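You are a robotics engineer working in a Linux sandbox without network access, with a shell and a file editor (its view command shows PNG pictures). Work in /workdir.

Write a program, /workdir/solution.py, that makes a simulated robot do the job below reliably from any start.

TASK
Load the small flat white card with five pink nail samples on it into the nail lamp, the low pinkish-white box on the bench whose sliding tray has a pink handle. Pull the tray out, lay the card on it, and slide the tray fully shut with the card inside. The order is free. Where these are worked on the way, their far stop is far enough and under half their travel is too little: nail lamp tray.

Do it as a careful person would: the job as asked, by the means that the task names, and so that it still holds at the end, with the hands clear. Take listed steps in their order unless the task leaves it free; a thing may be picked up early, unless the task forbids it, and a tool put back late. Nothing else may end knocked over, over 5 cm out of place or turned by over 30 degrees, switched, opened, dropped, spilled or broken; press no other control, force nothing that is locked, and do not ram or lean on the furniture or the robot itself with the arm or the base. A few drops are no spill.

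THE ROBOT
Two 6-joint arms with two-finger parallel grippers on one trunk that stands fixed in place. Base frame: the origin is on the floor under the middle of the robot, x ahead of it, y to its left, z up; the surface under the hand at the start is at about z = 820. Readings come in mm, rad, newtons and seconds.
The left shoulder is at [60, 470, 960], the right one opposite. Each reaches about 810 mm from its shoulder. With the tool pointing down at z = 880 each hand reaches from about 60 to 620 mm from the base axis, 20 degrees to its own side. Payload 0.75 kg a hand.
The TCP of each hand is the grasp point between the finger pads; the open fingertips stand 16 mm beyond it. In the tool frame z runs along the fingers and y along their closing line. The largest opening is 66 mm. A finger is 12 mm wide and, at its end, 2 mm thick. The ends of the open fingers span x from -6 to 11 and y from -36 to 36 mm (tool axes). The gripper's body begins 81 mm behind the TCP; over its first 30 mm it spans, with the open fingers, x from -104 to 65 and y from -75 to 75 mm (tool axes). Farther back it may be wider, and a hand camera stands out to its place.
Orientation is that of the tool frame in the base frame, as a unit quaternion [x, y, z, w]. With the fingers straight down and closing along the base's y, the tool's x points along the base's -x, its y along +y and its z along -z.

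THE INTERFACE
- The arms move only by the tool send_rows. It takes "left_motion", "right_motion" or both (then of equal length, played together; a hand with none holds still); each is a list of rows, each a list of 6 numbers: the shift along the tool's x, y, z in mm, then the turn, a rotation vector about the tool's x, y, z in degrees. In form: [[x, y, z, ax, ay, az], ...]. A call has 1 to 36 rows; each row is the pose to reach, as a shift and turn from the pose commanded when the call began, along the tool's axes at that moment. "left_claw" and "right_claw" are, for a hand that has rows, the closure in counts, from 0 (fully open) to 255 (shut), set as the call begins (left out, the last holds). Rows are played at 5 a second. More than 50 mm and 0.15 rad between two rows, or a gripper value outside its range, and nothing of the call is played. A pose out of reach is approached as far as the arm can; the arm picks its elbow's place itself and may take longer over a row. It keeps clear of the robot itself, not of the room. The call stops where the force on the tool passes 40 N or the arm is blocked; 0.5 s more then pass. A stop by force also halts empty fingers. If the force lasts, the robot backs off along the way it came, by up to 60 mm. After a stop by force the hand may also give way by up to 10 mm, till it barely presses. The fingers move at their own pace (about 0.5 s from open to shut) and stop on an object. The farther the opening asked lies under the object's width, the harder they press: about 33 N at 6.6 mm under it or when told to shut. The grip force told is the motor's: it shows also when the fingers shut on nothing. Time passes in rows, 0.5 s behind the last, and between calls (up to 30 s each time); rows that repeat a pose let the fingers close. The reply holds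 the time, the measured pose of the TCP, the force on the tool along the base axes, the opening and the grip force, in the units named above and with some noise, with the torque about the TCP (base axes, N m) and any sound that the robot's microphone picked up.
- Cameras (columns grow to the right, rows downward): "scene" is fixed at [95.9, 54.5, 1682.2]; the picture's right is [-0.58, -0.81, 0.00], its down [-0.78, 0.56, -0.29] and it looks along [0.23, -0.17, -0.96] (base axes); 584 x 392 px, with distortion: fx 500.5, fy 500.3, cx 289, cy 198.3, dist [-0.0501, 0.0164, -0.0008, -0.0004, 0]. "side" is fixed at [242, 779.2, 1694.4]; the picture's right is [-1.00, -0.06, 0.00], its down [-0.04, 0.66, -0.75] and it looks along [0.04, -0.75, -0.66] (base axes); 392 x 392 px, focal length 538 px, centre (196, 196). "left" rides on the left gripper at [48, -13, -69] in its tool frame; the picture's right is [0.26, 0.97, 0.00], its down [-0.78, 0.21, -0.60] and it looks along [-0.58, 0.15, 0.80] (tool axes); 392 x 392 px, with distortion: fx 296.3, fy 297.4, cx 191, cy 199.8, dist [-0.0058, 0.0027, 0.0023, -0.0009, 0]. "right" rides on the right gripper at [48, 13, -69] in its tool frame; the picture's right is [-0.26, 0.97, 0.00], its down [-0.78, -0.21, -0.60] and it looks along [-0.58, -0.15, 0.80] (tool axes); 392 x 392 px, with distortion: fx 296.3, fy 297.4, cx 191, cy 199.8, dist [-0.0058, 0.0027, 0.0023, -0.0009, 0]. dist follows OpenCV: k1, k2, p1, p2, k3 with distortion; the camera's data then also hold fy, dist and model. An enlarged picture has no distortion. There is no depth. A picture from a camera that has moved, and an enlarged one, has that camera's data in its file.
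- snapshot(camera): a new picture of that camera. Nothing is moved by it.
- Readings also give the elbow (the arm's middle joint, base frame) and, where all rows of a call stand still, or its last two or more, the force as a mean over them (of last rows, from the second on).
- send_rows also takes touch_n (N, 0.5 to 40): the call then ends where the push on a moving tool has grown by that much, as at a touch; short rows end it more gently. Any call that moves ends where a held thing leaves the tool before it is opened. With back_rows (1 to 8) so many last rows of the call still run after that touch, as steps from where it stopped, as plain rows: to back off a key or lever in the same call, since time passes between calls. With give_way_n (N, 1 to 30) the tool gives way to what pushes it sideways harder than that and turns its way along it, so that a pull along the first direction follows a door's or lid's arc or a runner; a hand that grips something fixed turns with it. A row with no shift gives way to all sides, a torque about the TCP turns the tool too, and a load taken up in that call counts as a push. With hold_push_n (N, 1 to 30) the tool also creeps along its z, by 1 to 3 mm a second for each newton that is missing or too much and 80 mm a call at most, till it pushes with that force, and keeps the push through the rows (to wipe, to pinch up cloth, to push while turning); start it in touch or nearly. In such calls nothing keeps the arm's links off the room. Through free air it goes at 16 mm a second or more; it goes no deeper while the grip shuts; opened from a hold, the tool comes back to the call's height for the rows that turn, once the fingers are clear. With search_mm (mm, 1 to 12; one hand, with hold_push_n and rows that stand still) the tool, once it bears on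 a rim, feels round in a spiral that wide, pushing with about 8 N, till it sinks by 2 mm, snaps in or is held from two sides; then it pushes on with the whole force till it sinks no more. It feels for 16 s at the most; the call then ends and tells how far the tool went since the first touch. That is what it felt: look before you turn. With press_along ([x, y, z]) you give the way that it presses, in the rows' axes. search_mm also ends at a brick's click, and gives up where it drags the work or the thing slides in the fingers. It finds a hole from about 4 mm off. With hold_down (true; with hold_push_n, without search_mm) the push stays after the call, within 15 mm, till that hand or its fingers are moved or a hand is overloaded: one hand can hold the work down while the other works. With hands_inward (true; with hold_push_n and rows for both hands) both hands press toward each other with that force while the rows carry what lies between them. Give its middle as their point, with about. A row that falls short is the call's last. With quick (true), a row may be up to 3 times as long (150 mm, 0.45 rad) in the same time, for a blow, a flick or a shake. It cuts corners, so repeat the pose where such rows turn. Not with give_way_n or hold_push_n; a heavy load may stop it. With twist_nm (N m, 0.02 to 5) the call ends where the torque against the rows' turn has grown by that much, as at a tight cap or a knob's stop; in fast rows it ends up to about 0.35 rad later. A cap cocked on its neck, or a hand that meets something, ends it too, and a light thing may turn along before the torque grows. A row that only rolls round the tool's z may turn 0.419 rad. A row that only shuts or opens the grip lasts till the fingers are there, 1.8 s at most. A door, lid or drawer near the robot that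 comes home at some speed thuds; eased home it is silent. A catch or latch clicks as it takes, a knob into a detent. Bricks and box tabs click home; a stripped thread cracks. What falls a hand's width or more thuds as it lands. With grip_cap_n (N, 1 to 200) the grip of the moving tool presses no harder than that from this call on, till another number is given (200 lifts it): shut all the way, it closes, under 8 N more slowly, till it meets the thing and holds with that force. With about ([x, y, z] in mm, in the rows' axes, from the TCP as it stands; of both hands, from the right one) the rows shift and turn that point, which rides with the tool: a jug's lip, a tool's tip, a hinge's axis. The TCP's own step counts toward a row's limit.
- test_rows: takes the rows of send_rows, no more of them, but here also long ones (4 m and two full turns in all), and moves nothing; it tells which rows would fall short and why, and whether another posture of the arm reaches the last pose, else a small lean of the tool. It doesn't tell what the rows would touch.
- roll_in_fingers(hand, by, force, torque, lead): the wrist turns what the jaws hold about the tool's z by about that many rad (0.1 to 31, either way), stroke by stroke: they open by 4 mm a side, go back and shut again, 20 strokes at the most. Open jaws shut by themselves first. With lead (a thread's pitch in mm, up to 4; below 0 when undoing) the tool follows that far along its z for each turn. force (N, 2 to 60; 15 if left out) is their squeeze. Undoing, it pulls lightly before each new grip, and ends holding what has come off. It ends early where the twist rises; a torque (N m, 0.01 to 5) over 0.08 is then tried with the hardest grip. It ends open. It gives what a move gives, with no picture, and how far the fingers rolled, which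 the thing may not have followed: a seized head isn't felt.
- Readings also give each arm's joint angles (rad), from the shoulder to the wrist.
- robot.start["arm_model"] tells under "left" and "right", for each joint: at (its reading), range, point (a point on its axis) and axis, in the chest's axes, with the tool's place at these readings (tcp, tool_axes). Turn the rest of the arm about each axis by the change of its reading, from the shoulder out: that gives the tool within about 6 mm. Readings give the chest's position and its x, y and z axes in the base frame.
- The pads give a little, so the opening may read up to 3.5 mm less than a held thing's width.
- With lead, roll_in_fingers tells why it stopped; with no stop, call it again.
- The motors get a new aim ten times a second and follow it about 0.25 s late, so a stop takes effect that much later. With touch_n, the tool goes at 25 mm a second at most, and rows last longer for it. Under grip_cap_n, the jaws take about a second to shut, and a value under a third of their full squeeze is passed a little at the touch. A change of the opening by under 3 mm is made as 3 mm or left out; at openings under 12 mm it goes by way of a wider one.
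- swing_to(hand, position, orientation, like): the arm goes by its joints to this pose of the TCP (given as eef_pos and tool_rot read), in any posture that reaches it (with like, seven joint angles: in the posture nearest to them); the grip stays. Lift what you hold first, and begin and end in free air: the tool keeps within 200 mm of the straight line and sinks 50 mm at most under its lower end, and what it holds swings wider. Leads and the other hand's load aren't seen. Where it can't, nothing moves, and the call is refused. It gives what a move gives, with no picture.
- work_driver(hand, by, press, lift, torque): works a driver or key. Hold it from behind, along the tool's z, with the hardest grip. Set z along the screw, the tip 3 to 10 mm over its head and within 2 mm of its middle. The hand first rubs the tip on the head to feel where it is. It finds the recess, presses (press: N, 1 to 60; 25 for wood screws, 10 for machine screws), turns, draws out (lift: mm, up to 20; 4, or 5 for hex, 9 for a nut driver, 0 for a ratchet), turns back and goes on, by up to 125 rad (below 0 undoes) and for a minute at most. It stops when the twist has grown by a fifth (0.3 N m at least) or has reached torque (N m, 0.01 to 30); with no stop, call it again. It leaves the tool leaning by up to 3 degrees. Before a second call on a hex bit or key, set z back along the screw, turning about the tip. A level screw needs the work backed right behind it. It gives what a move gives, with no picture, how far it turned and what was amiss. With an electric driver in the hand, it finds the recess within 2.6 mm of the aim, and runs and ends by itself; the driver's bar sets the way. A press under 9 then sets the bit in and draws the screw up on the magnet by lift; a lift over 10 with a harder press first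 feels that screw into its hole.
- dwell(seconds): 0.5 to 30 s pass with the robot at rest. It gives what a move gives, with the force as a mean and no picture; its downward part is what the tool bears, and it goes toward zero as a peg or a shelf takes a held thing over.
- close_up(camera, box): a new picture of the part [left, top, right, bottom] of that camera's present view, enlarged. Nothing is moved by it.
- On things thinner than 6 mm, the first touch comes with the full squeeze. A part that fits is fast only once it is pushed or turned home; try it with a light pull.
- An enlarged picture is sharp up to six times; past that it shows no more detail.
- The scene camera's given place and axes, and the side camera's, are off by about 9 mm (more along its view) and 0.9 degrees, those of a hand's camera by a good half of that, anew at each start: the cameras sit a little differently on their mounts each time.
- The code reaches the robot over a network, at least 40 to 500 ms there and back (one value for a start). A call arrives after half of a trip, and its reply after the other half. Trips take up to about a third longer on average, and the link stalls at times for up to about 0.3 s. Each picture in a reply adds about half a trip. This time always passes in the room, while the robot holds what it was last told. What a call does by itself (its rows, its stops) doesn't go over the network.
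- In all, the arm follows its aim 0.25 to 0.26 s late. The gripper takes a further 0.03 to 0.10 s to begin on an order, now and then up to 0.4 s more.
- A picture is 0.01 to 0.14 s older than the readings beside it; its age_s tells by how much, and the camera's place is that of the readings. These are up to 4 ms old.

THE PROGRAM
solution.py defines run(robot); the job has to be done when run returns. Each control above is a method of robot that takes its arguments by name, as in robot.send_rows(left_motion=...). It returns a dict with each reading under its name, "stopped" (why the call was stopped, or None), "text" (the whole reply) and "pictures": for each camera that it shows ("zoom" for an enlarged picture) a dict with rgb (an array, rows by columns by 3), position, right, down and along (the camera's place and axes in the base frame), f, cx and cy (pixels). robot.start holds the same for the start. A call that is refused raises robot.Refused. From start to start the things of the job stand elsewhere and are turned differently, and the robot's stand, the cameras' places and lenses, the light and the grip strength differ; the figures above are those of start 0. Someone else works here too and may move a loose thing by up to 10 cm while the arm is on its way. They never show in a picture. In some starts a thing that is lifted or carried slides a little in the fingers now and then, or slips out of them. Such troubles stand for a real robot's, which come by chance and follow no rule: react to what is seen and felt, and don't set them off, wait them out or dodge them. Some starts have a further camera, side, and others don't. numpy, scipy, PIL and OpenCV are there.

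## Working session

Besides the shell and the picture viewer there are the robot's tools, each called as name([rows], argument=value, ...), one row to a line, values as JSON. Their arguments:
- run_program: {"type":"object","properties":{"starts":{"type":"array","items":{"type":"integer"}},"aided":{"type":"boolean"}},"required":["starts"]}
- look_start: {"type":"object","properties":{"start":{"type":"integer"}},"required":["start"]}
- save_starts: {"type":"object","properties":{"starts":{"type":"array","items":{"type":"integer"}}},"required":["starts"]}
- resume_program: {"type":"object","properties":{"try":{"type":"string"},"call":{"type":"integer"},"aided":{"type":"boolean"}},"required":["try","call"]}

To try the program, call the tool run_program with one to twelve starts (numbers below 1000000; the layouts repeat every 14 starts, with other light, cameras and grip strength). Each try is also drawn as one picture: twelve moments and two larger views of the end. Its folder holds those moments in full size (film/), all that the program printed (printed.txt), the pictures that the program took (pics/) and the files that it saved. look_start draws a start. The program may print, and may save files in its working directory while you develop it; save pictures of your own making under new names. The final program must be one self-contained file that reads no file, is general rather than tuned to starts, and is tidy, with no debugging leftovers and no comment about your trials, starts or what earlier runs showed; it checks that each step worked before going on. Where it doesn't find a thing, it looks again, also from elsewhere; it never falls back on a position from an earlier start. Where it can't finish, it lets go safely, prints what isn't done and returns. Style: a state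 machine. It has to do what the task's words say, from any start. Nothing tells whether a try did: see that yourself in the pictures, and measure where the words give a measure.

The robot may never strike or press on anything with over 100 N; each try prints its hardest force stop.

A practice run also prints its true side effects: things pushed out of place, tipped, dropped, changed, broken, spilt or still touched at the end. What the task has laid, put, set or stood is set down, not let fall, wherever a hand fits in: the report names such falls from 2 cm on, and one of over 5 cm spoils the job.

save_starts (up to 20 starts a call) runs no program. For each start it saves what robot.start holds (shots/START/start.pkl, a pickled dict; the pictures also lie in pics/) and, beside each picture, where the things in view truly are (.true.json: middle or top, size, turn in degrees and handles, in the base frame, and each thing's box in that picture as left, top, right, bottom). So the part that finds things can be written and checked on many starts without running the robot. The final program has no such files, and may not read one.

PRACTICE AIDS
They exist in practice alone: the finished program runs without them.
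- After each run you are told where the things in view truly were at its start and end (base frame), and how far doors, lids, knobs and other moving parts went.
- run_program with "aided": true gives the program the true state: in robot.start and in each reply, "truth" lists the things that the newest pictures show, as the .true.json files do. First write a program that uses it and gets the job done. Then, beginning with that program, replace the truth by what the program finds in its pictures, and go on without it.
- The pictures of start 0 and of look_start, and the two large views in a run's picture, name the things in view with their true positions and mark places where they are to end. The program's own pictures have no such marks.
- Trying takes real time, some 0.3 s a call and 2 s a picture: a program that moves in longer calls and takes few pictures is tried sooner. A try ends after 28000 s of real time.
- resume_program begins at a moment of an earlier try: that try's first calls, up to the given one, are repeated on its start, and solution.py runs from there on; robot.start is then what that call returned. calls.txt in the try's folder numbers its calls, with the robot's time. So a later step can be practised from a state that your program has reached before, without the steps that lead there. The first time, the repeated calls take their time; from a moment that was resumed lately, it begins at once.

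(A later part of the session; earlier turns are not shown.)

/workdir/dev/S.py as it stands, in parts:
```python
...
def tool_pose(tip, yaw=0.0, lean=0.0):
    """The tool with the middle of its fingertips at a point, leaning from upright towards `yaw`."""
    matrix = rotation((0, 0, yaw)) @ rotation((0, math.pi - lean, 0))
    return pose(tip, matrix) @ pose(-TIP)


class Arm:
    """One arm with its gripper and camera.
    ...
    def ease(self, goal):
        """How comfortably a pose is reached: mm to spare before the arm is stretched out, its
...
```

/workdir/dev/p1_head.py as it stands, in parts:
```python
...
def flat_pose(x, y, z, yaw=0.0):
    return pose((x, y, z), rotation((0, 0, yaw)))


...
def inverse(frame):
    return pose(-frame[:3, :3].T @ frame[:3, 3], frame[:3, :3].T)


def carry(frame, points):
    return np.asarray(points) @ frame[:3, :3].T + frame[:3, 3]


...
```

```bash
cd /workdir/dev; cat p3_arm.py; cat e4.py; cat d_log.py
```

```text
# ---------------------------------------------------------------- moving

# Half of each joint's dead band: how far its aim runs ahead before friction lets it follow.
JOINT_PLAY = np.array([0.003, 0.015, 0.008, 0.002, 0.004, 0.003])
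MAX_ROWS, MAX_ROW_TURN = 36, 0.12
FAST, GENTLE, SLOW = 42.0, 20.0, 7.0
OPEN, SHUT = 0, 255


def tool_pose(tip, yaw=0.0, lean=0.0):
    """The tool with the middle of its fingertips at a point, leaning from upright towards `yaw`."""
    matrix = rotation((0, 0, yaw)) @ rotation((0, math.pi - lean, 0))
    return pose(tip, matrix) @ pose(-TIP)


class Arm:
    """One arm with its gripper and camera.

    Its poses are where the tool is believed to be: the reading, corrected by the error last
    seen through the camera."""

    def __init__(self, robot, side):
        self.robot, self.side = robot, side
        start, model = robot.start, robot.start["arm_model"][side]
        chest = pose(start["chest position"], Rotation.from_matrix(np.transpose(start["chest axes"])).as_matrix())
        self.used = [k for k, axis in enumerate(model["axis"]) if np.any(axis)]
        self.model_joints = np.array(model["at"])[self.used]
        self.limits = np.array(model["range"])[self.used]
        self.points = carry(chest, model["point"])[self.used]
        self.axes = np.array(model["axis"])[self.used] @ chest[:3, :3].T
        self.model_tool = chest @ pose(model["tcp"], Rotation.from_matrix(np.transpose(model["tool_axes"])).as_matrix())
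        self.shoulder, elbow, wrist = self.points[[1, 2, 4]]
        self.length = np.linalg.norm(elbow - self.shoulder) + np.linalg.norm(wrist - elbow)
        self.wrist_in_tool = carry(inverse(self.model_tool), wrist)
        self.outward = math.copysign(1.0, self.shoulder[1])

        self.error, self.registered = np.zeros(6), False
        self.lead = np.zeros(6)
        self.note(start)
        self.told_mount = inverse(self.reading) @ View(start["pictures"][side]).pose
        self.mount, self.mount_support = self.told_mount, 0.0

    def note(self, reply):
        self.reading = pose(reply[f"{self.side}_eef_pos"], Rotation.from_quat(reply[f"{self.side}_tool_rot"]).as_matrix())
        self.joints = np.array(reply[f"{self.side}_joint angles"])[self.used]
        self.opening = reply[f"{self.side}_width"]

    @property
    def pose(self):
        return nudged(self.reading, self.error)

    def register(self, seen, actual):
        """Correct the belief by a thing that was seen at one pose and is at another."""
        self.error = difference(self.reading, actual @ inverse(seen) @ self.pose)
        self.registered = True

    # Kinematics, in the frame of the readings.

    def forward(self, joints):
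        link, axes, points = np.eye(4), [], []
        for axis, point, angle in zip(self.axes, self.points, joints - self.model_joints):
            axes.append(link[:3, :3] @ axis)
            points.append(carry(link, point))
            link = link @ pose(point, rotation(axis * angle)) @ pose(-point)
        tool = link @ self.model_tool
        return tool, np.vstack([np.cross(axes, tool[:3, 3] - points).T, np.transpose(axes)])

    @staticmethod
    def joint_change(jacobian, change):
        weight = np.array([1, 1, 1, 200, 200, 200])
        jacobian = jacobian * weight[:, None]
        return np.linalg.solve(jacobian.T @ jacobian + 4 * np.eye(6), jacobian.T @ (change * weight))

    def solve(self, target, joints):
        for _ in range(30):
            tool, jacobian = self.forward(joints)
            change = self.joint_change(jacobian, difference(tool, target))
            joints = joints + change / max(1.0, np.abs(change).max() / 0.3)
            if np.abs(change).max() < 1e-4:
                break
        return joints, jacobian

    def ease(self, goal):
        """How comfortably a pose is reached: mm to spare before the arm is stretched out, its
        wrist straight or a joint at its limit."""
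        target = nudged(goal, -self.error)
        spare = self.length - np.linalg.norm(carry(target, self.wrist_in_tool) - self.shoulder)
        if spare <= 0:
            return spare
        joints = self.model_joints
        for share in (0.25, 0.5, 0.75, 1.0):
            joints, _ = self.solve(nudged(self.model_tool, share * difference(self.model_tool, target)), joints)
        free = np.delete(np.minimum(joints - self.limits[:, 0], self.limits[:, 1] - joints), 2).min()
        return min(spare, 200 * free, 200 * (joints[4] - 0.15))

    # Motion.

    def send(self, goal, step=FAST, claw=None, pause=1, **options):
        """One straight move towards a pose, with each joint's dead band taken up first.
        Returns why it was stopped, or None."""
        before, target = self.reading, nudged(goal, -self.error)
        _, jacobian = self.solve(target, self.joints)
        wanted = self.joint_change(jacobian, difference(before, target))
        lead = np.where(np.abs(wanted) > 0.0012, np.sign(wanted) * JOINT_PLAY, self.lead)
        aim, end = nudged(before, self.forward(self.joints)[1] @ self.lead), nudged(target, jacobian @ lead)
        way = difference(before, target)
        rest = difference(nudged(aim, way), end)
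        count = max(np.linalg.norm(way[:3]) / step, np.linalg.norm(way[3:]) / (MAX_ROW_TURN * min(1.0, step / 30)), 1)
        count = min(math.ceil(count) + (count > 3), MAX_ROWS - pause - 1)
        speeds = np.ones(count)
        speeds[[0, -1]] = 0.5
        rows = []
        for k, share in enumerate(np.cumsum(speeds) / speeds.sum()):
            change = difference(aim, nudged(nudged(aim, share * way), min(1.0, (k + 1) / min(count, 4)) * rest))
            rows.append(np.r_[change[:3] @ aim[:3, :3], change[3:] @ aim[:3, :3]])
        rows = within_row_limits(rows)[:MAX_ROWS - pause]
        options[f"{self.side}_motion"] = rows + rows[-1:] * pause
        if claw is not None:
            options[f"{self.side}_claw"] = claw
        reply = self.robot.send_rows(**options)
        self.note(reply)
        if reply["stopped"]:
            self.lead = np.zeros(6)
        else:
            left_over = self.joint_change(jacobian, difference(self.reading, end))
            went = self.joint_change(jacobian, difference(before, self.reading))
            self.lead = np.where(went * np.sign(lead) > 0.004, lead, np.clip(left_over, -JOINT_PLAY, JOINT_PLAY))
        return reply["stopped"]

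    def miss(self, goal):
        """How far the tool is from a pose; a degree counts as a millimetre."""
        change = difference(self.pose, goal)
        return max(np.linalg.norm(change[:3]), math.degrees(np.linalg.norm(change[3:])))

    def reach(self, goal, step=FAST, within=10.0, tries=4):
        """Move to a pose, again if the soft joints leave it short. Returns whether it got there."""
        for _ in range(tries):
            if self.miss(goal) <= within or self.send(goal, step):
                break
        return self.miss(goal) <= within

    def grip(self, claw, cap=200):
        reply = self.robot.send_rows(**{f"{self.side}_motion": [[0.0] * 6] * 6, f"{self.side}_claw": claw},
                                     grip_cap_n=cap)
        self.note(reply)

    # The hand camera.

    def look(self):
        """A picture with the fingers blanked out, placed where the camera is believed to be."""
        picture = self.robot.snapshot(camera=self.side)["pictures"][self.side]
        view = View(picture)
        self.reading = view.pose @ inverse(self.told_mount)
        if self.mount_support < 0.95 and self.opening > OPENING - 1:
            self.find_mount(View(picture))
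        view.pose = self.pose @ self.mount
        for sign in (-1, 1):
            view.hide(carry(self.pose, finger(sign, self.opening, 60.0)))
        return view

    def find_mount(self, view):
        """Measure where the camera really sits by the open fingertips in its picture."""
        view.pose = self.told_mount
        parts = [Part(finger(sign, self.opening, 22.0), "dark", TIP[2] - 21.9) for sign in (-1, 1)]
        points, normals = map(np.vstack, zip(*(view.outline(part, np.eye(4)) for part in parts)))
        shifts = np.array(list(itertools.product(range(-16, 17), range(-16, 17), range(-15, 16, 3))))
        shifts = shifts @ view.pose[:3, :3].T
        pixels, brightness = view.project(points + shifts[:, None]), view.channels["brightness"]
        contrast = sample(brightness, pixels + 3 * normals) - sample(brightness, pixels - 3 * normals)
        best = shifts[np.nan_to_num(np.clip(contrast, -0.5, 0.5)).mean(1).argmax()]
        fit = view.fit(parts, pose(best), 2.0, 20.0, 0.02)
        if fit.support > max(self.mount_support, 0.6):
            self.mount, self.mount_support = inverse(fit.pose) @ self.told_mount, fit.support


def within_row_limits(rows):
    """Rows of (mm, rad) as the robot takes them, with steps that are too long divided."""
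    result, last = [], np.zeros(6)
    for row in rows:
        pieces = math.ceil(max(np.linalg.norm((row - last)[:3]) / 49, np.linalg.norm((row - last)[3:]) / 0.145, 1))
        for k in range(1, pieces + 1):
            piece = last + (row - last) * k / pieces
            result.append([*map(float, piece[:3]), *map(math.degrees, piece[3:])])
        last = row
    return result

def run(robot):
    L,R=Arm(robot,'left'),Arm(robot,'right')
    th={t['name']:t for t in robot.start['truth']}
    h=th['nail lamp tray']['handles'][0]; lamp=flat_pose(h[0],h[1],BENCH_Z)
    rest=lambda a:tool_pose(a.shoulder+(140,40*a.outward,105))
    R.reach(rest(R))
    lean=math.radians(35)
    def at(tray,back): return tray@tool_pose(HANDLE_CENTRE+(4,0,-4),0,lean)@pose((0,0,-back))
    def see(arm,tray,first=False):
        v=arm.look(); g=tray
        if first:
            sc,g=v.search(HANDLE_PATTERN,tray@HANDLE_FACE,(-90,90,-90,90),1)[0]; g=g@inverse(HANDLE_FACE); print('score',sc)
        F=v.fit(HANDLE_PARTS,g,8 if first else 5,30,.15 if first else .05)
        if F.support>.7: arm.register(F.pose,tray)
        return F
    out=lamp@pose((-TRAVEL,0,0))
    L.reach(at(out,110)); see(L,lamp,True)
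    for k in range(2): L.reach(at(out,25),within=3); see(L,lamp,True)
    far=L.error.copy()
    L.reach(at(lamp,55),within=3); see(L,lamp,True)
    for k in range(2): L.reach(at(lamp,26),GENTLE,within=.8); see(L,lamp)
    for b in (13,0): L.reach(at(lamp,b),SLOW,within=1,tries=2); see(L,lamp)
    L.grip(SHUT,20); L.look()
    near=L.error.copy(); held=inverse(lamp)@L.pose
    for s in (.33,.66,1.):
        L.error=near+s*(far-near); L.send(lamp@pose((-s*TRAVEL,0,0))@held,SLOW)
        print([t for t in robot.snapshot(camera='scene')['truth'] if t['name'] in('nail lamp','nail lamp tray')])
    L.grip(OPEN); L.look(); L.send(L.pose@pose((0,0,-40)),GENTLE); see(L,out,True)
    L.send(L.pose@pose((0,0,-70))); L.reach(rest(L))
    robot.close_up(camera='scene',box=[90,100,270,260])
    lean=math.radians(25); yaw=math.radians(60)
    for p in ((-130,-200,90),(-170,-110,45),(-110,-110,45),(-45,-150,45),(-45,-80,45),(-45,-20,45)):
        R.reach(lamp@tool_pose(p,yaw,lean),within=4); R.look()
    R.reach(lamp@tool_pose((-60,-200,90),yaw,lean))


# ======== development logging
import pickle
np.set_printoptions(precision=1, suppress=True, linewidth=200)
LOG = []
def _rpy(P):
    return np.degrees(Rotation.from_matrix(P[:3, :3]).as_euler('xyz'))
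_send = Arm.send
def send(self, goal, step=FAST, claw=None, pause=1, **o):
    before = self.pose
    r = _send(self, goal, step, claw, pause, **o)
    d = difference(self.pose, goal)
    print('   send', self.side[0], 'tip', carry(goal, TIP), 'len %.0f' % np.linalg.norm(difference(before, goal)[:3]), 'left', d[:3], np.degrees(d[3:]), 'F', self.reply[self.side + '_wrist_force'], 'w', self.opening, 't', self.reply['time'], r or '', self.reply.get('sound', ''))
    return r
Arm.send = send
_note = Arm.note
def note(self, reply):
    self.reply = reply; _note(self, reply)
    for l in reply['text'].split('\n'):
        if ':' not in l or 'sound' in l or 'hear' in l: print('   TEXT', l)
Arm.note = note
_grip = Arm.grip
def grip(self, *a, **k):
    _grip(self, *a, **k); print('   grip', self.side[0], a, self.opening, self.reply[self.side + '_grasp_force'])
Arm.grip = grip
_init = View.__init__
def init(self, picture):
    _init(self, picture); self.picture = picture; self.hidden = []
View.__init__ = init
_hide = View.hide
def hide(self, pts):
    self.hidden.append(pts); _hide(self, pts)
View.hide = hide
_fit = View.fit
def fit(self, parts, guess, *a):
    F = _fit(self, parts, guess, *a)
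    name = next((k for k, v in globals().items() if k.endswith('_PARTS') and v is parts), 'other')
    print('   fit#%d' % len(LOG), name, '%.2f' % F.support, F.pose[:3, 3], _rpy(F.pose), 'moved', difference(guess, F.pose)[:3])
    LOG.append(dict(picture=self.picture, pose=self.pose, hidden=self.hidden, name=name, parts=[tuple(p) for p in parts] if name == 'other' else None, guess=guess, args=a, fit=tuple(F)))
    return F
View.fit = fit
_reg = Arm.register
def reg(self, *a):
    _reg(self, *a); print('   error', self.side[0], self.error[:3], np.degrees(self.error[3:]))
Arm.register = reg
_run = run
def run(robot):
    try: _run(robot)
    finally: pickle.dump(LOG, open('log.pkl', 'wb'))
```

```bash
cd /workdir; ls runs/006_start0 runs/006_start0/film; cut -c1-420 runs/006_start0/printed.txt | sed -n 30,80p; cat runs/006_start0/calls.txt | cut -c1-200 | sed -n 20,50p
```

```text
runs/006_start0:
calls.txt
film
film.png
log.pkl
pics
printed.txt
solution.py

runs/006_start0/film:
00_0s.png
01_5s.png
02_11s.png
03_17s.png
04_22s.png
05_28s.png
06_30s.png
07_32s.png
08_40s.png
09_46s.png
10_52s.png
11_56s.png
   send l tip [471.1  50.  862.3] len 2 left [1.7 1.2 0.4] [-0.1 -0.1 -0. ] F [-4.0, 6.9, -6.5] w 66.0 t 19.5  
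   fit#6 HANDLE_PARTS 1.00 [482.2  50.3 820. ] [-0.  -0.4 -0.2] moved [ 0.2  0.3 -0. ]
   error l [ -4.4 -13.2   8. ] [ 0.4 -6.2  0.4]
   send l tip [478.5  50.  851.6] len 14 left [-1.3  0.4 -4.3] [0.4 0.5 0.3] F [-5.8, 5.9, 3.6] w 66.0 t 20.8  
   send l tip [478.5  50.  851.6] len 5 left [ 1.8 -1.7  1.5] [-0.4 -0.2 -0.2] F [-10.5, 15.6, 0.7] w 66.0 t 21.8  
   fit#7 HANDLE_PARTS 0.98 [482.   50.3 819.6] [-0.  -0.3 -0. ] moved [-0.   0.3 -0.4]
   error l [ -4.2 -13.5   8.5] [ 0.5 -5.9  0.4]
   send l tip [486.  50. 841.] len 13 left [-0.   0.2  0.5] [-0.4 -0.5 -0.3] F [-13.5, 14.5, 2.1] w 66.0 t 23.1  
   fit#8 HANDLE_PARTS 0.93 [481.9  50.  819.6] [-0.1  0.7 -0.1] moved [-0.1 -0.  -0.4]
   error l [ -4.5 -13.5   8.9] [ 0.5 -6.6  0.5]
   grip l (255, 20) 59.4 19.5
   send l tip [449.6  49.1 841. ] len 38 left [-2.3 -2.   0.8] [0.1 0.3 0. ] F [15.4, -15.5, -4.9] w 59.7 t 27.6  
[{'name': 'nail lamp tray', 'centre': [516.0, 51.0, 831.0], 'handles': [[447.0, 50.0, 845.0]], 'moves': 'slides', 'axis': [-1.0, 0.0, 0.0], 'now': 32.3, 'shut_open': [0.0, 115.0]}, {'name': 'nail lamp', 'centre': [567.0, 51.0, 864.0], 'size': [190.0, 160.0, 88.0], 'yaw': -90.0, 'tilt': 0, 'foot_top_z': [820.0, 908.0]}]
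   send l tip [411.7  49.1 841. ] len 41 left [ 1.2 -1.6  1.7] [-0.2 -0.7 -0.6] F [11.2, -14.7, -5.5] w 59.7 t 29.9  
[{'name': 'nail lamp tray', 'centre': [475.0, 52.0, 831.0], 'handles': [[406.0, 50.0, 845.0]], 'moves': 'slides', 'axis': [-1.0, -0.02, 0.0], 'now': 38.9, 'shut_open': [0.0, 115.0]}, {'name': 'nail lamp', 'centre': [533.0, 53.0, 864.0], 'size': [190.0, 160.0, 88.0], 'yaw': -89.0, 'tilt': 0, 'foot_top_z': [820.0, 908.0]}]
   send l tip [372.6  49.1 841. ] len 38 left [-0.3 -0.7  2.6] [-0.3  0.  -0. ] F [10.1, -15.8, -7.7] w 59.7 t 32.1  
[{'name': 'nail lamp tray', 'centre': [437.0, 50.0, 831.0], 'handles': [[368.0, 48.0, 845.0]], 'moves': 'slides', 'axis': [-1.0, -0.02, 0.0], 'now': 40.8, 'shut_open': [0.0, 115.0]}, {'name': 'nail lamp', 'centre': [497.0, 51.0, 864.0], 'size': [190.0, 160.0, 88.0], 'yaw': -89.0, 'tilt': 0, 'foot_top_z': [820.0, 908.0]}]
   grip l (0,) 66.0 0.0
   send l tip [347.   49.6 871.7] len 40 left [-0.6  0.6  0.1] [0.3 0.1 0.5] F [8.2, -16.7, -5.3] w 66.0 t 35.7  
score 0.8570915460586548
   fit#9 HANDLE_PARTS 1.00 [366.3  49.2 818.5] [-0.2  1.9  0.5] moved [-0.7 -0.8  0. ]
   error l [ -5.4 -13.1   7.7] [-0.9 -6.5 -1.6]
   send l tip [303.8  49.8 927.7] len 70 left [-0.6  1.2  1. ] [-0.2  0.1  0.2] F [1.6, 1.0, -8.8] w 66.0 t 37.1  
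   send l tip [ 199.7  510.1 1064.9] len 491 left [ 4.7 -0.1  3. ] [ 2.1 -0.3  0.1] F [-6.5, -4.3, -9.7] w 66.0 t 40.5  
   send r tip [ 352. -150.  910.] len 418 left [ 5.4 -0.6 11.3] [ 0.7 -1.4  0.1] F [-7.5, -9.1, 0.5] w 66.0 t 43.5  
   send r tip [ 352. -150.  910.] len 12 left [-0.5  0.8 -0.3] [ 0.1  0.  -0.4] F [4.4, 4.7, -4.5] w 66.0 t 44.5  
   fit#10 other 1.00 [2.3 2.2 0.5] [ 0.3 -0.2 -0.4] moved [-0.8  0.4  1.7]
   send r tip [312. -60. 865.] len 108 left [-5.1  1.  -1.6] [0.  0.2 0.1] F [-5.3, -11.7, 1.9] w 66.0 t 46.4  
   send r tip [312. -60. 865.] len 5 left [0.6 1.7 2.7] [ 0.2 -0.1  0.1] F [7.4, 12.4, -3.1] w 66.0 t 47.3  
   send r tip [372. -60. 865.] len 61 left [ 0.1  1.8 -1.3] [-0.1  0.2  0. ] F [-10.6, -10.7, 0.2] w 66.0 t 48.6  
   send r tip [ 437. -100.  865.] len 77 left [ 0.5  0.7 -0.1] [-0.1 -0.5  0.1] F [-11.1, -7.9, -0.2] w 66.0 t 50.0  
   send r tip [437. -30. 865.] len 70 left [-1.4  3.2  3.7] [0.1 0.1 0.2] F [-9.6, -12.4, 1.1] w 66.0 t 51.2  
   send r tip [437. -30. 865.] len 5 left [-0.2 -1.7 -0.8] [-0.1  0.2  0. ] F [-13.3, -13.9, -0.1] w 66.0 t 52.2  
   send r tip [437.  30. 865.] len 57 left [-2.1  1.2  1.9] [0.1 0.  0.1] F [-13.3, -19.9, -1.0] w 66.0 t 53.5  
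   send r tip [ 422. -150.  910.] len 187 left [ 2.7 -0.1  1.8] [ 0.2 -1.  -0.3] F [12.0, 10.2, -1.1] w 66.0 t 55.7  
20 19.5 s send_rows
21 19.6 s snapshot
22 20.8 s send_rows
23 21.8 s send_rows
24 21.9 s snapshot
25 23.1 s send_rows
26 23.1 s snapshot
27 25.4 s send_rows
28 25.4 s snapshot
29 27.6 s send_rows
30 27.7 s snapshot
31 29.9 s send_rows
32 29.9 s snapshot
33 32.1 s send_rows
34 32.2 s snapshot
35 34.2 s send_rows
36 34.3 s snapshot
37 35.7 s send_rows
38 35.8 s snapshot
39 37.1 s send_rows
40 40.5 s send_rows
41 40.5 s close_up
42 43.5 s send_rows
43 44.5 s send_rows
44 44.5 s snapshot
45 46.4 s send_rows
46 47.3 s send_rows
47 47.4 s snapshot
48 48.6 s send_rows
49 48.7 s snapshot
50 50.0 s send_rows
```

View /workdir/start0/pics/000_scene.png

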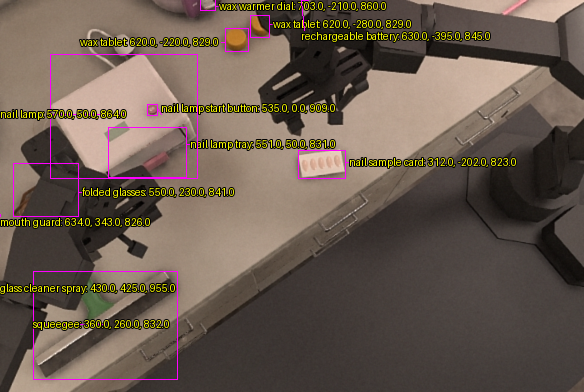

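```bash
cd /workdir; cat > dev/e5.py <<'EOF'
import numpy as np
from scipy.spatial.transform import Rotation
np.set_printoptions(precision=1, suppress=True, linewidth=200)
DOWN=5
def run(robot):
    s=robot.start
    print(sorted(s.keys()))
    R=Rotation.from_quat(s['left_tool_rot']).as_matrix()
    def show(r):
        t={t['name']:t for t in robot.snapshot(camera='scene')['truth']}
        print(r['left_eef_pos'],r['left_wrist_force'],r['stopped'],'now',t['nail lamp tray']['now'],t['nail lamp tray']['handles'],t['nail lamp']['centre'],t['nail lamp']['yaw'],t['nail lamp']['tilt'], r.get('sound'))
    def go(d,n,**o):
        rows=[list(map(float,R.T@np.array(d)*(k+1)/n))+[0,0,0] for k in range(n)]
        r=robot.send_rows(left_motion=rows,**o); show(r)
    show(s)
    go((0,0,-DOWN),2)
    for k in range(7): go((-19,0,0),3)
    for k in range(8): go((19,0,0),3)
EOF
cp dev/e5.py solution.py
```

```text
(no output)
```

resume_program(try="006_start0", call=27, aided=true)

```text
start 0: the program ran to its end; ended at 46 s after 33 calls; force stops 0; side effects: nail lamp was pushed out of place; nail lamp tray is still touched; picture: runs/007_start0/film.png
truly, at the start (base frame, mm): nail lamp tray middle [551.0, 50.0, 831.0], slid to 0.0 (shut 0.0, open 115.0); nail sample card middle [312.0, -202.0, 823.0], turned 63.0 degrees; squeegee middle [360.0, 260.0, 832.0], turned 90.0 degrees; nail lamp start button middle [535.0, 0.0, 909.0], slid to -0.0 (shut 0.0, open 2.0); folded glasses middle [550.0, 230.0, 841.0], turned -82.0 degrees; nail lamp middle [570.0, 50.0, 864.0], turned -90.0 degrees; glass cleaner spray middle [430.0, 425.0, 955.0], turned -30.0 degrees; wax tablet middle [620.0, -220.0, 829.0], turned -90.0 degrees; tap aerator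 middle [550.0, 380.0, 827.0], turned -90.0 degrees; wax tablet middle [620.0, -280.0, 829.0], turned -90.0 degrees; battery tester middle [545.0, -407.0, 829.0], turned -90.0 degrees; rechargeable battery middle [630.0, -360.0, 845.0], turned -90.0 degrees; mouth guard middle [634.0, 343.0, 826.0], turned -60.0 degrees; wax warmer dial middle [703.0, -210.0, 860.0], turned to 0.0 degrees (shut 0.0, open 160.0); rechargeable battery middle [630.0, -395.0, 845.0], turned -90.0 degrees
truly, at the end (base frame, mm): nail lamp tray middle [571.0, 48.0, 832.0], slid to 79.6 (shut 0.0, open 115.0); nail sample card middle [312.0, -202.0, 823.0], turned 63.0 degrees; nail lamp start button middle [636.0, -2.0, 910.0], slid to -0.0 (shut 0.0, open 2.0); nail lamp middle [670.0, 48.0, 865.0], turned -90.0 degrees; folded glasses middle [550.0, 230.0, 841.0], turned -82.0 degrees; squeegee middle [360.0, 260.0, 832.0], turned 90.0 degrees; wax tablet middle [620.0, -220.0, 829.0], turned -90.0 degrees; nails drawer middle [504.0, 248.0, 621.0], slid to 0.0 (shut 0.0, open 495.0); nail lamp plug middle [802.0, -39.0, 836.0], turned 72.0 degrees; mouth guard middle [634.0, 343.0, 826.0], turned -60.0 degrees; wax warmer dial middle [703.0, -210.0, 860.0], turned to 0.0 degrees (shut 0.0, open 160.0); ultrasonic cleaner start button middle [711.0, 305.0, 871.0], slid to -0.0 (shut 0.0, open 2.0); tap aerator middle [550.0, 380.0, 827.0], turned -90.0 degrees; nail lamp cord middle [827.0, -17.0, 836.0]; wax tablet middle [620.0, -280.0, 829.0], turned -90.0 degrees; dental drawer middle [514.0, -250.0, 656.0], slid to 0.0 (shut 0.0, open 495.0)
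truly, parts that move: nail lamp tray slides from 0 (shut) to 115 (open) mm: 0 at the start, 0 to 80 on the way, 79.6 at the end; nail lamp start button slides from 0 (shut) to 2 (open) mm: -0 at the start, -0 to -0 on the way, -0 at the end; wax warmer dial turns from 0 (shut) to 160 (open) degrees: 0 at the start, 0 to 0 on the way, 0 at the end; nails drawer slides from 0 (shut) to 495 (open) mm: 0 at the start, 0 to 0 on the way, 0 at the end; dental drawer slides from 0 (shut) to 495 (open) mm: 0 at the start, 0 to 0 on the way, 0 at the end; ultrasonic cleaner start button slides from 0 (shut) to 2 (open) mm: -0 at the start, -0 to -0 on the way, -0 at the end
['arm_model', 'chest axes', 'chest position', "left joints allow a turn about the tool's z of", 'left_eef_pos', 'left_elbow', 'left_grasp_force', 'left_joint angles', 'left_mean force', 'left_tool_rot', 'left_width', 'left_wrist_force', 'left_wrist_torque', 'pictures', 'right_eef_pos', 'right_elbow', 'right_grasp_force', 'right_joint angles', 'right_mean force', 'right_tool_rot', 'right_width', 'right_wrist_force', 'right_wrist_torque', 'stopped', 'text', 'time', 'truth']
[484.4, 62.5, 846.7] [-6.2, 6.7, 4.9] None now -0.0 [[482.0, 49.0, 845.0]] [570.0, 50.0, 864.0] -90.0 0 None
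[485.0, 62.1, 846.4] [-5.1, 2.6, 7.9] None now -0.0 [[483.0, 49.0, 845.0]] [571.0, 49.0, 864.0] -90.0 0 None
[474.7, 62.9, 846.3] [14.4, -17.6, 7.3] None now 10.4 [[472.0, 49.0, 845.0]] [571.0, 49.0, 864.0] -90.0 0 None
[457.7, 63.3, 845.8] [14.1, -15.4, 7.6] None now 27.2 [[455.0, 49.0, 845.0]] [570.0, 49.0, 864.0] -90.0 0 None
[438.6, 63.8, 845.9] [14.0, -16.0, 7.4] None now 45.9 [[436.0, 49.0, 845.0]] [570.0, 49.0, 864.0] -90.0 0 None
[419.1, 64.1, 842.2] [11.3, -14.2, 5.0] None now 64.5 [[416.0, 49.0, 841.0]] [567.0, 49.0, 868.0] -90.0 3 None
[396.3, 63.3, 835.1] [6.7, -8.0, 0.5] None now 77.6 [[397.0, 48.0, 845.0]] [563.0, 49.0, 864.0] -90.0 0 None
[381.9, 64.7, 835.2] [13.6, -15.1, 0.4] None now 78.7 [[383.0, 49.0, 845.0]] [550.0, 49.0, 864.0] -90.0 0 None
[362.2, 65.7, 835.0] [10.6, -12.5, 1.4] None now 80.0 [[363.0, 50.0, 845.0]] [531.0, 49.0, 864.0] -91.0 0 None
[368.0, 64.7, 838.1] [-9.8, 15.5, 1.3] None now 80.0 [[369.0, 50.0, 848.0]] [538.0, 48.0, 865.0] -91.0 1 None
[387.8, 64.2, 839.6] [-10.5, 14.6, 1.1] None now 80.0 [[389.0, 49.0, 850.0]] [558.0, 48.0, 865.0] -90.0 1 None
[406.3, 62.7, 838.8] [-10.8, 14.0, 1.5] None now 79.9 [[408.0, 48.0, 848.0]] [576.0, 47.0, 865.0] -90.0 1 None
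[424.3, 62.1, 838.4] [-12.1, 15.5, -0.5] None now 79.9 [[426.0, 48.0, 848.0]] [594.0, 46.0, 865.0] -91.0 1 None
[443.0, 61.4, 837.9] [-13.5, 16.3, -0.3] None now 79.7 [[445.0, 47.0, 847.0]] [612.0, 46.0, 865.0] -91.0 0 None
[463.1, 60.6, 836.2] [-13.6, 17.8, 0.1] None now 79.6 [[464.0, 47.0, 845.0]] [632.0, 45.0, 864.0] -91.0 0 None
[481.4, 60.9, 837.3] [-15.0, 17.2, 0.3] None now 79.6 [[483.0, 48.0, 846.0]] [651.0, 47.0, 864.0] -90.0 0 None
[500.8, 61.0, 838.1] [-17.0, 18.4, -0.8] None now 79.6 [[502.0, 48.0, 847.0]] [670.0, 48.0, 865.0] -90.0 0 None
```

```bash
cd /workdir/dev; cat p1_head.py p2_vision.py p3_arm.py > S.py; cat > t6.py <<'EOF'
from S import *
import pickle,json,glob,time
np.set_printoptions(precision=0, suppress=True, linewidth=200)
class Rb: pass
for n in list(range(12))+[26,27]:
    r=Rb(); r.start=pickle.load(open(f'/workdir/shots/{n}/start.pkl','rb'))
    th={}
    for f in glob.glob(f'/workdir/shots/{n}/pics/*.true.json'):
        d=json.load(open(f)); d=d['things'] if isinstance(d,dict) else d
        for t in d: th[t['name']]=t
    L,R=Arm(r,'left'),Arm(r,'right')
    if n==0: print(L.limits, L.shoulder,R.shoulder, L.model_joints, R.model_joints)
    c=th['nail lamp']['centre']; lamp=flat_pose(c[0]-88,c[1],820)
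    cd=th.get('nail sample card')
    out=f'{n:2d} lamp {lamp[:2,3]} sh {R.shoulder}'
    p=carry(lamp,(95,-72,88)); yaw=math.atan2(*(p-R.shoulder)[1::-1])
    out+=' steady '+str(np.array([R.ease(tool_pose(p,yaw,math.radians(l))) for l in (20,30,40,50,60)]))
    out+=' handle '+str(np.array([L.ease(lamp@tool_pose((4-t,0,21),0,math.radians(35))) for t in (0,115,160)]))
    print(out)
    if cd:
        card=flat_pose(*cd['centre'][:2],820,math.radians(cd['yaw']))
        print('    card',cd['centre'],cd['yaw'],'in lamp',(inverse(lamp)@card)[:2,3])
        for a in (R,L):
            p=carry(lamp,(-50,20*a.outward,12)); yaw=math.atan2(*(p-a.shoulder)[1::-1])
            print('     ',a.side,[np.array([a.ease(card@tool_pose((0,0,0),y,math.radians(l))) for l in (10,20,30,40)]) for y in (0,math.pi)],'lay',np.array([a.ease(tool_pose(p,yaw,math.radians(l))) for l in (10,20,30,40)]))
EOF
time python3 t6.py
```

```text
[[-3.  3.]
 [-2.  1.]
 [ 0.  3.]
 [-3.  3.]
 [-2.  2.]
 [-3.  3.]] [ 60. 470. 960.] [  60. -470.  960.] [1. 0. 1. 0. 2. 1.] [ 1.  0.  1. -0.  2.  1.]
 0 lamp [482.  50.] sh [  60. -470.  960.] steady [-25.  12.  47.  40. -22.] handle [ 83. 133. 142.]
    card [312.0, -202.0, 823.0] 63.0 in lamp [-170. -252.]
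      right [array([97., 52., 17., 33.]), array([29., 23., 20., 18.])] lay [12. 49. 85. 32.]
      left [array([-140., -165., -189., -211.]), array([-93., -69., -47., -29.])] lay [ 87. 114.  56.  -3.]
 1 lamp [482. 100.] sh [  60. -470.  960.] steady [-58. -21.  13.  45.  -2.] handle [121. 125. 131.]
    card [425.0, -180.0, 823.0] -127.0 in lamp [ -57. -280.]
      right [array([27., 24., 24.,  6.]), array([130.,  80.,  33.,  15.])] lay [-29.   8.  44.  56.]
      left [array([-130., -117., -105.,  -96.]), array([-158., -174., -189., -205.])] lay [123.  98.  41. -17.]
 2 lamp [532.   0.] sh [  60. -470.  960.] steady [-34.   3.  38.  45. -17.] handle [14. 75. 94.]
    card [390.0, -181.0, 823.0] 175.0 in lamp [-142. -181.]
      right [array([121., 107.,  86.,  63.]), array([136., 111.,  99., 105.])] lay [18. 55. 91. 29.]
      left [array([-147., -167., -186., -205.]), array([-110.,  -92.,  -76.,  -63.])] lay [18. 55. 91. 29.]
 3 lamp [482.   0.] sh [  60. -470.  960.] steady [  5.  42.  78.  22. -38.] handle [ 43.  96. 111.]
    card [386.0, -213.0, 823.0] -135.0 in lamp [ -96. -213.]
      right [array([ 2.,  0., -0., -0.]), array([110.,  59.,   7.,   4.])] lay [50. 88. 73. 13.]
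      left [array([-144., -133., -124., -118.]), array([-167., -180., -194., -207.])] lay [50. 88. 73. 13.]
 4 lamp [482.  50.] sh [  60. -470.  960.] steady [-25.  12.  47.  40. -22.] handle [ 84. 133. 142.]
    card [374.0, -283.0, 823.0] -59.0 in lamp [-108. -333.]
      right [array([146., 159., 168., 139.]), array([146., 159., 167., 138.])] lay [12. 49. 85. 32.]
      left [array([-179., -142., -108.,  -76.]), array([-248., -283., -316., -346.])] lay [ 87. 114.  56.  -3.]
 5 lamp [482.  50.] sh [  60. -470.  960.] steady [-25.  12.  46.  40. -22.] handle [ 84. 133. 142.]
    card [354.0, -266.0, 823.0] -68.0 in lamp [-128. -316.]
      right [array([153., 170., 142., 121.]), array([134., 139., 153., 148.])] lay [11. 49. 85. 32.]
      left [array([-155., -118.,  -83.,  -51.]), array([-225., -260., -294., -324.])] lay [ 87. 114.  56.  -3.]
 6 lamp [482.  50.] sh [  60. -470.  960.] steady [-25.  12.  47.  40. -22.] handle [ 84. 133. 142.]
    card [458.0, -227.0, 823.0] -62.0 in lamp [ -24. -277.]
      right [array([131., 126., 116., 102.]), array([135., 131., 122., 111.])] lay [12. 49. 85. 32.]
      left [array([-165., -128.,  -93.,  -61.]), array([-235., -271., -304., -334.])] lay [ 88. 114.  56.  -3.]
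 7 lamp [482.  50.] sh [  60. -470.  960.] steady [-26.  11.  46.  40. -22.] handle [ 84. 133. 142.]
    card [271.0, -170.0, 823.0] -146.0 in lamp [-211. -220.]
      right [array([-77., -69., -64., -63.]), array([99., 57., 28., 43.])] lay [11. 49. 85. 32.]
      left [array([-63., -55., -49., -45.]), array([ -82.,  -94., -106., -118.])] lay [ 87. 114.  56.  -3.]
 8 lamp [482.  50.] sh [  60. -470.  960.] steady [-25.  11.  46.  40. -22.] handle [ 84. 133. 142.]
    card [391.0, -3.0, 823.0] 179.0 in lamp [-91. -53.]
      right [array([  9., -13., -34., -54.]), array([48., 67., 83., 93.])] lay [11. 49. 85. 33.]
      left [array([-199.,  -19.,  -41.,  -62.]), array([44., 64., 81., 93.])] lay [ 87. 114.  56.  -3.]
 9 lamp [482.  50.] sh [  60. -470.  960.] steady [-25.  12.  47.  40. -22.] handle [ 84. 133. 142.]
    card [452.0, -133.0, 823.0] -138.0 in lamp [ -30. -183.]
      right [array([-13., -13., -19., -48.]), array([118.,  94.,  37., -21.])] lay [11. 49. 85. 32.]
      left [array([-112., -108., -106., -105.]), array([-123., -131., -139., -147.])] lay [ 88. 114.  56.  -3.]
10 lamp [482.  50.] sh [  60. -470.  960.] steady [-25.  11.  46.  40. -22.] handle [ 84. 133. 142.]
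    card [409.0, -92.0, 823.0] -35.0 in lamp [ -73. -142.]
      right [array([90., 92., 92., 90.]), array([80., 73., 65., 55.])] lay [11. 49. 85. 32.]
      left [array([-28.,   6.,  38.,  67.]), array([ -92., -125., -155., -184.])] lay [ 88. 114.  56.  -3.]
11 lamp [532.  50.] sh [  60. -470.  960.] steady [-63. -26.   9.  40.   1.] handle [ 53. 119. 132.]
    card [421.0, -39.0, 823.0] 44.0 in lamp [-111.  -89.]
      right [array([ 73., 110.,  59.,   4.]), array([-37., -31., -63., -93.])] lay [-19.  18.  54.  50.]
      left [array([-29., -36., -44., -53.]), array([-18., -15., -13., -13.])] lay [53. 90. 72. 12.]
26 lamp [482.  50.] sh [  60. -470.  960.] steady [-25.  12.  47.  40. -22.] handle [ 84. 133. 142.]
    card [441.0, -218.0, 823.0] 92.0 in lamp [ -41. -268.]
      right [array([150., 136., 132., 141.]), array([125., 104.,  84.,  64.])] lay [12. 49. 85. 32.]
      left [array([-215., -247., -277., -305.]), array([-153., -121.,  -90.,  -62.])] lay [ 87. 114.  56.  -3.]
27 lamp [532.   0.] sh [  60. -470.  960.] steady [-34.   3.  38.  45. -17.] handle [14. 75. 94.]
    card [538.0, -304.0, 823.0] -117.0 in lamp [   6. -304.]
      right [array([69., 43., 17., -7.]), array([119., 131., 110., 105.])] lay [18. 55. 91. 29.]
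      left [array([-289., -271., -255., -241.]), array([-325., -345., -364., -382.])] lay [18. 55. 91. 29.]
real	0m1.863s
user	0m1.825s
sys	0m0.138s
```

View /workdir/runs/007_start0/film.png

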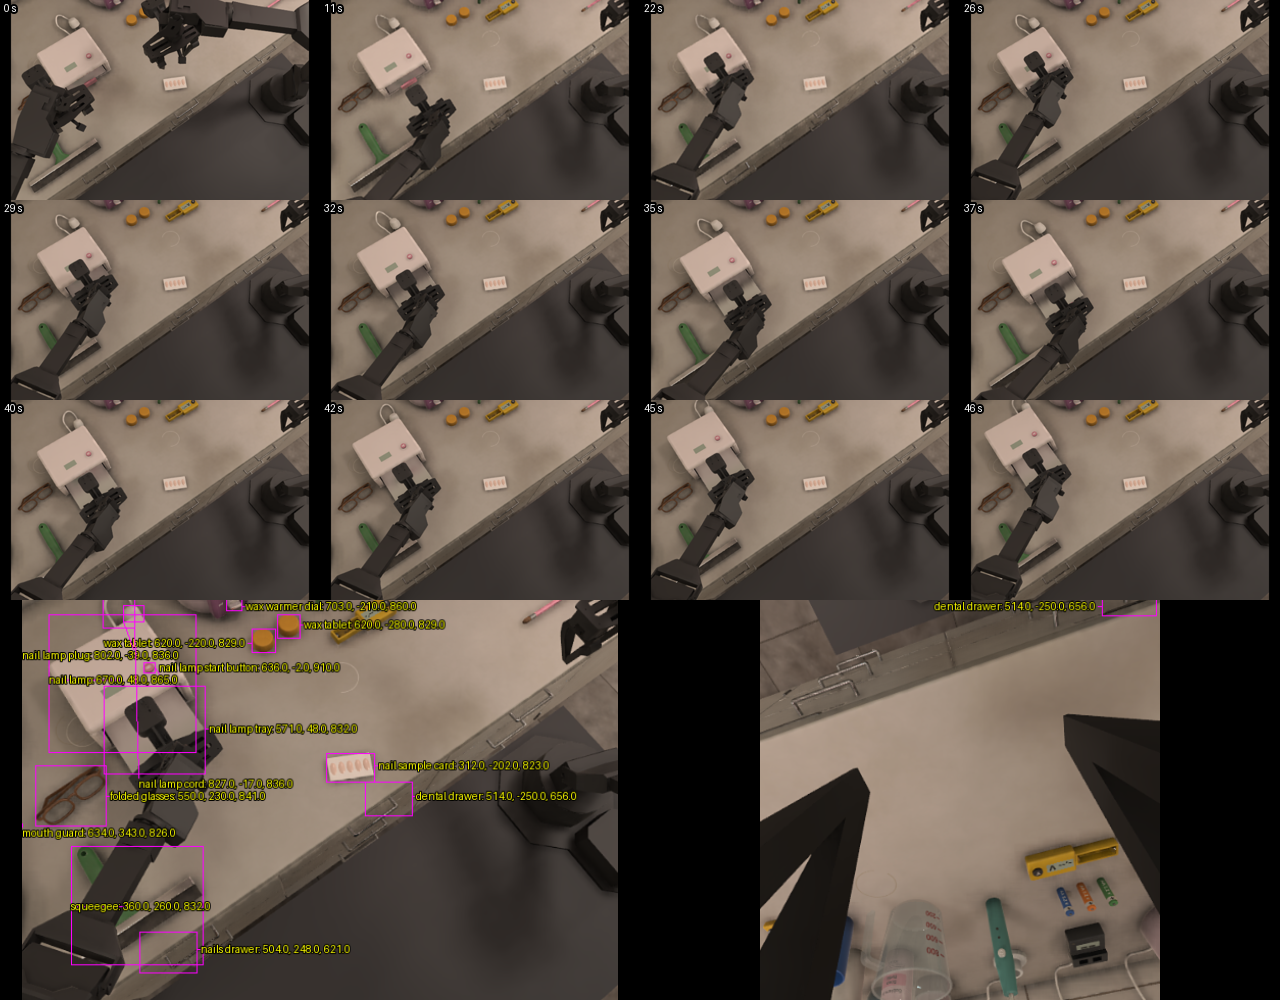

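```bash
cd /workdir/dev; cat t5.py; cat show.py dbg.py mont.py; python3 - <<'EOF'
import json,glob
d=json.load(open(glob.glob('/workdir/shots/0/pics/*scene.true.json')[0])); print(type(d)); print([t for t in (d['things'] if isinstance(d,dict) else d) if 'nail' in t['name']])
EOF
```

```text
import pickle,os,json,glob,time,sys
import S; from S import *
from dbg import *
import geo
from scipy.optimize import minimize
np.set_printoptions(precision=2,suppress=True,linewidth=200)
D=[]
def add(pic,c):
    v=View(pic); best=None
    for lean in (-5,0,5):
        o=v.pose[:3,3]; R=rotation(v.pose[:3,0]*math.radians(lean)); floor=pose(o-R@o,R)@flat_pose(c[0],c[1],820)
        f=v.search(CARD_PATTERN,floor,(-110,110,-110,110),1)[0]
        if best is None or f[0]>best[0]: best=f
    F=v.fit(CARD_PARTS,best[1],5,20,.08)
    print('%.2f %.2f'%(best[0],F.support),F.pose[:3,3],np.degrees(turn_of(F.pose@inverse(flat_pose(0,0,0,yaw_of(F.pose))))), 'scale %.1f'%v.scale(F.pose[:3,3]))
    if F.support>.5: D.append((v,pic['rgb'],F.pose))
for n in ('018','021'): add(geo.cam(f'../runs/003_start0/pics/{n}_right'),(312,-202))
add(geo.cam('../runs/003_start0/pics/023_right'),(301,-270))
add(geo.cam('../runs/003_start0/pics/003_zoom'),(312,-202))
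for s,c in ((1,(425,-180)),(2,(390,-181)),(5,(354,-266)),(6,(458,-227)),(7,(271,-170)),(9,(452,-133))): add(geo.cam(f'../shots/{s}/pics/000_right'),c)
def parts(par):
    a,b,h,r,dz,pitch=par
    nl=lambda x:np.vstack([ring(np.array([a,b])*math.cos(t),(x,0,4+dz+h*math.sin(t))) for t in np.linspace(0,1.3,7)])
    return [Part(nl(k*pitch),'pink') for k in range(-2,3)]+[Part(box(CARD_SIZE,(0,0,2),r),'light',2.7)]
def resid(v,parts,P):
    out=[]
    for p in parts:
        X,N=v.outline(p,P)
        off,clear,_=v.edges(p.channel,v.project(carry(P,X)),N,3); out.append(off[clear])
    return out
def cost(par):
    return np.mean([np.minimum(np.concatenate(resid(v,parts(par),v.fit(parts(par),P,1,20,.08).pose))**2,1).mean() for v,_,P in D[:4]])
par=np.array([5,12,2,1,0,15.])
r=minimize(cost,par,method='Nelder-Mead',options=dict(maxfev=150,initial_simplex=np.vstack([par,par+np.diag([.3,-.7,.4,-.4,.3,.05])]))); print(r.x,r.fun,cost(par))
sheet([draw(S,v,rgb,[(parts(r.x),v.fit(parts(r.x),P,1,20,.08).pose)],2)[y:y+420,x:x+520] for (v,rgb,P),(x,y) in zip(D[1:4],((200,190),(60,0),(320,160)))],'../pics/a.png',3)
pic=geo.cam('../runs/003_start0/pics/002_zoom'); v=View(pic); L=flat_pose(496,66,820)
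for nm,p in (('disp',LAMP_PARTS[:1]),('button',LAMP_PARTS[1:]),('handle',HANDLE_PARTS)):
    F=v.fit(p,L,8,[20,20,.01],[1e-4,1e-4,.1 if nm!='button' else 1e-4]); print(nm,F.support,F.pose[:3,3],np.degrees(yaw_of(F.pose)),[np.mean(x) for x in resid(v,p,F.pose)])
import pickle,sys
import S; from S import *; from dbg import *
LOG=pickle.load(open(sys.argv[1]+'/log.pkl','rb')); tiles=[]
for i in sys.argv[2:]:
    e=LOG[int(i)]; v=View(e['picture']); v.pose=e['pose']
    parts=getattr(S,e['name']) if e['name']!='other' else [Part(*p) for p in e['parts']]
    im=draw(S,v,e['picture']['rgb'],[(parts,e['fit'][0])]); cv2.putText(im,f"#{i} {e['fit'][1]:.2f}",(3,12),0,.45,(0,255,255)); tiles.append(im)
sheet(tiles,'../pics/a.png',4 if max(t.shape[1] for t in tiles)<400 else 3)
import cv2, numpy as np
def draw(S,view,rgb,items,k=1):
    im=cv2.resize((255*(rgb[:,:,::-1]/255.)**.8).astype(np.uint8),None,fx=k,fy=k,interpolation=cv2.INTER_CUBIC)
    for parts,frame in items:
        for part in parts:
            P,N=view.outline(part,frame)
            if len(P):
                for q in view.project(S.carry(frame,P)): cv2.circle(im,tuple(int(round((v+.5)*k-.5)) for v in q),0 if k==1 else 1,(0,255,0),-1)
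    return im
def sheet(tiles,out,cols=4):
    h=max(t.shape[0] for t in tiles); w=max(t.shape[1] for t in tiles)
    W=np.zeros((h*((len(tiles)+cols-1)//cols),w*min(cols,len(tiles)),3),np.uint8)
    for i,t in enumerate(tiles): W[h*(i//cols):h*(i//cols)+t.shape[0],w*(i%cols):w*(i%cols)+t.shape[1]]=t
    cv2.imwrite(out,W)
import sys
from PIL import Image, ImageDraw
def mont(files,out,cols=3,size=None):
    ims=[Image.open(f).convert('RGB') for f in files]
    if size: ims=[i.resize((int(i.width*size/i.height),size),Image.LANCZOS) for i in ims]
    w=max(i.width for i in ims); h=max(i.height for i in ims)
    rows=(len(ims)+cols-1)//cols
    W=Image.new('RGB',(w*cols,h*rows))
    for k,(i,f) in enumerate(zip(ims,files)):
        ImageDraw.Draw(i).text((3,3),f[-34:],fill=(0,255,0))
        W.paste(i,(w*(k%cols),h*(k//cols)))
    W.save(out)
if __name__=='__main__':
    mont(sys.argv[4:],sys.argv[1],int(sys.argv[2]),int(sys.argv[3]) or None)
<class 'dict'>
[{'name': 'nail lamp tray', 'centre': [551.0, 50.0, 831.0], 'handles': [[482.0, 50.0, 845.0]], 'moves': 'slides', 'axis': [-1.0, 0.0, 0.0], 'now': 0.0, 'shut_open': [0.0, 115.0], 'box': [108, 127, 186, 177]}, {'name': 'nail sample card', 'centre': [312.0, -202.0, 823.0], 'size': [80.0, 45.0, 6.0], 'yaw': 63.0, 'tilt': 0, 'foot_top_z': [820.0, 826.0], 'box': [298, 150, 345, 178]}, {'name': 'nail lamp start button', 'centre': [535.0, 0.0, 909.0], 'handles': [[535.0, 0.0, 912.0]], 'moves': 'slides', 'axis': [0.0, 0.0, -1.0], 'now': -0.0, 'shut_open': [0.0, 2.0], 'box': [147, 104, 157, 115]}, {'name': 'nail lamp', 'centre': [570.0, 50.0, 864.0], 'size': [190.0, 160.0, 88.0], 'yaw': -90.0, 'tilt': 0, 'foot_top_z': [820.0, 908.0], 'box': [50, 54, 197, 178]}]
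```

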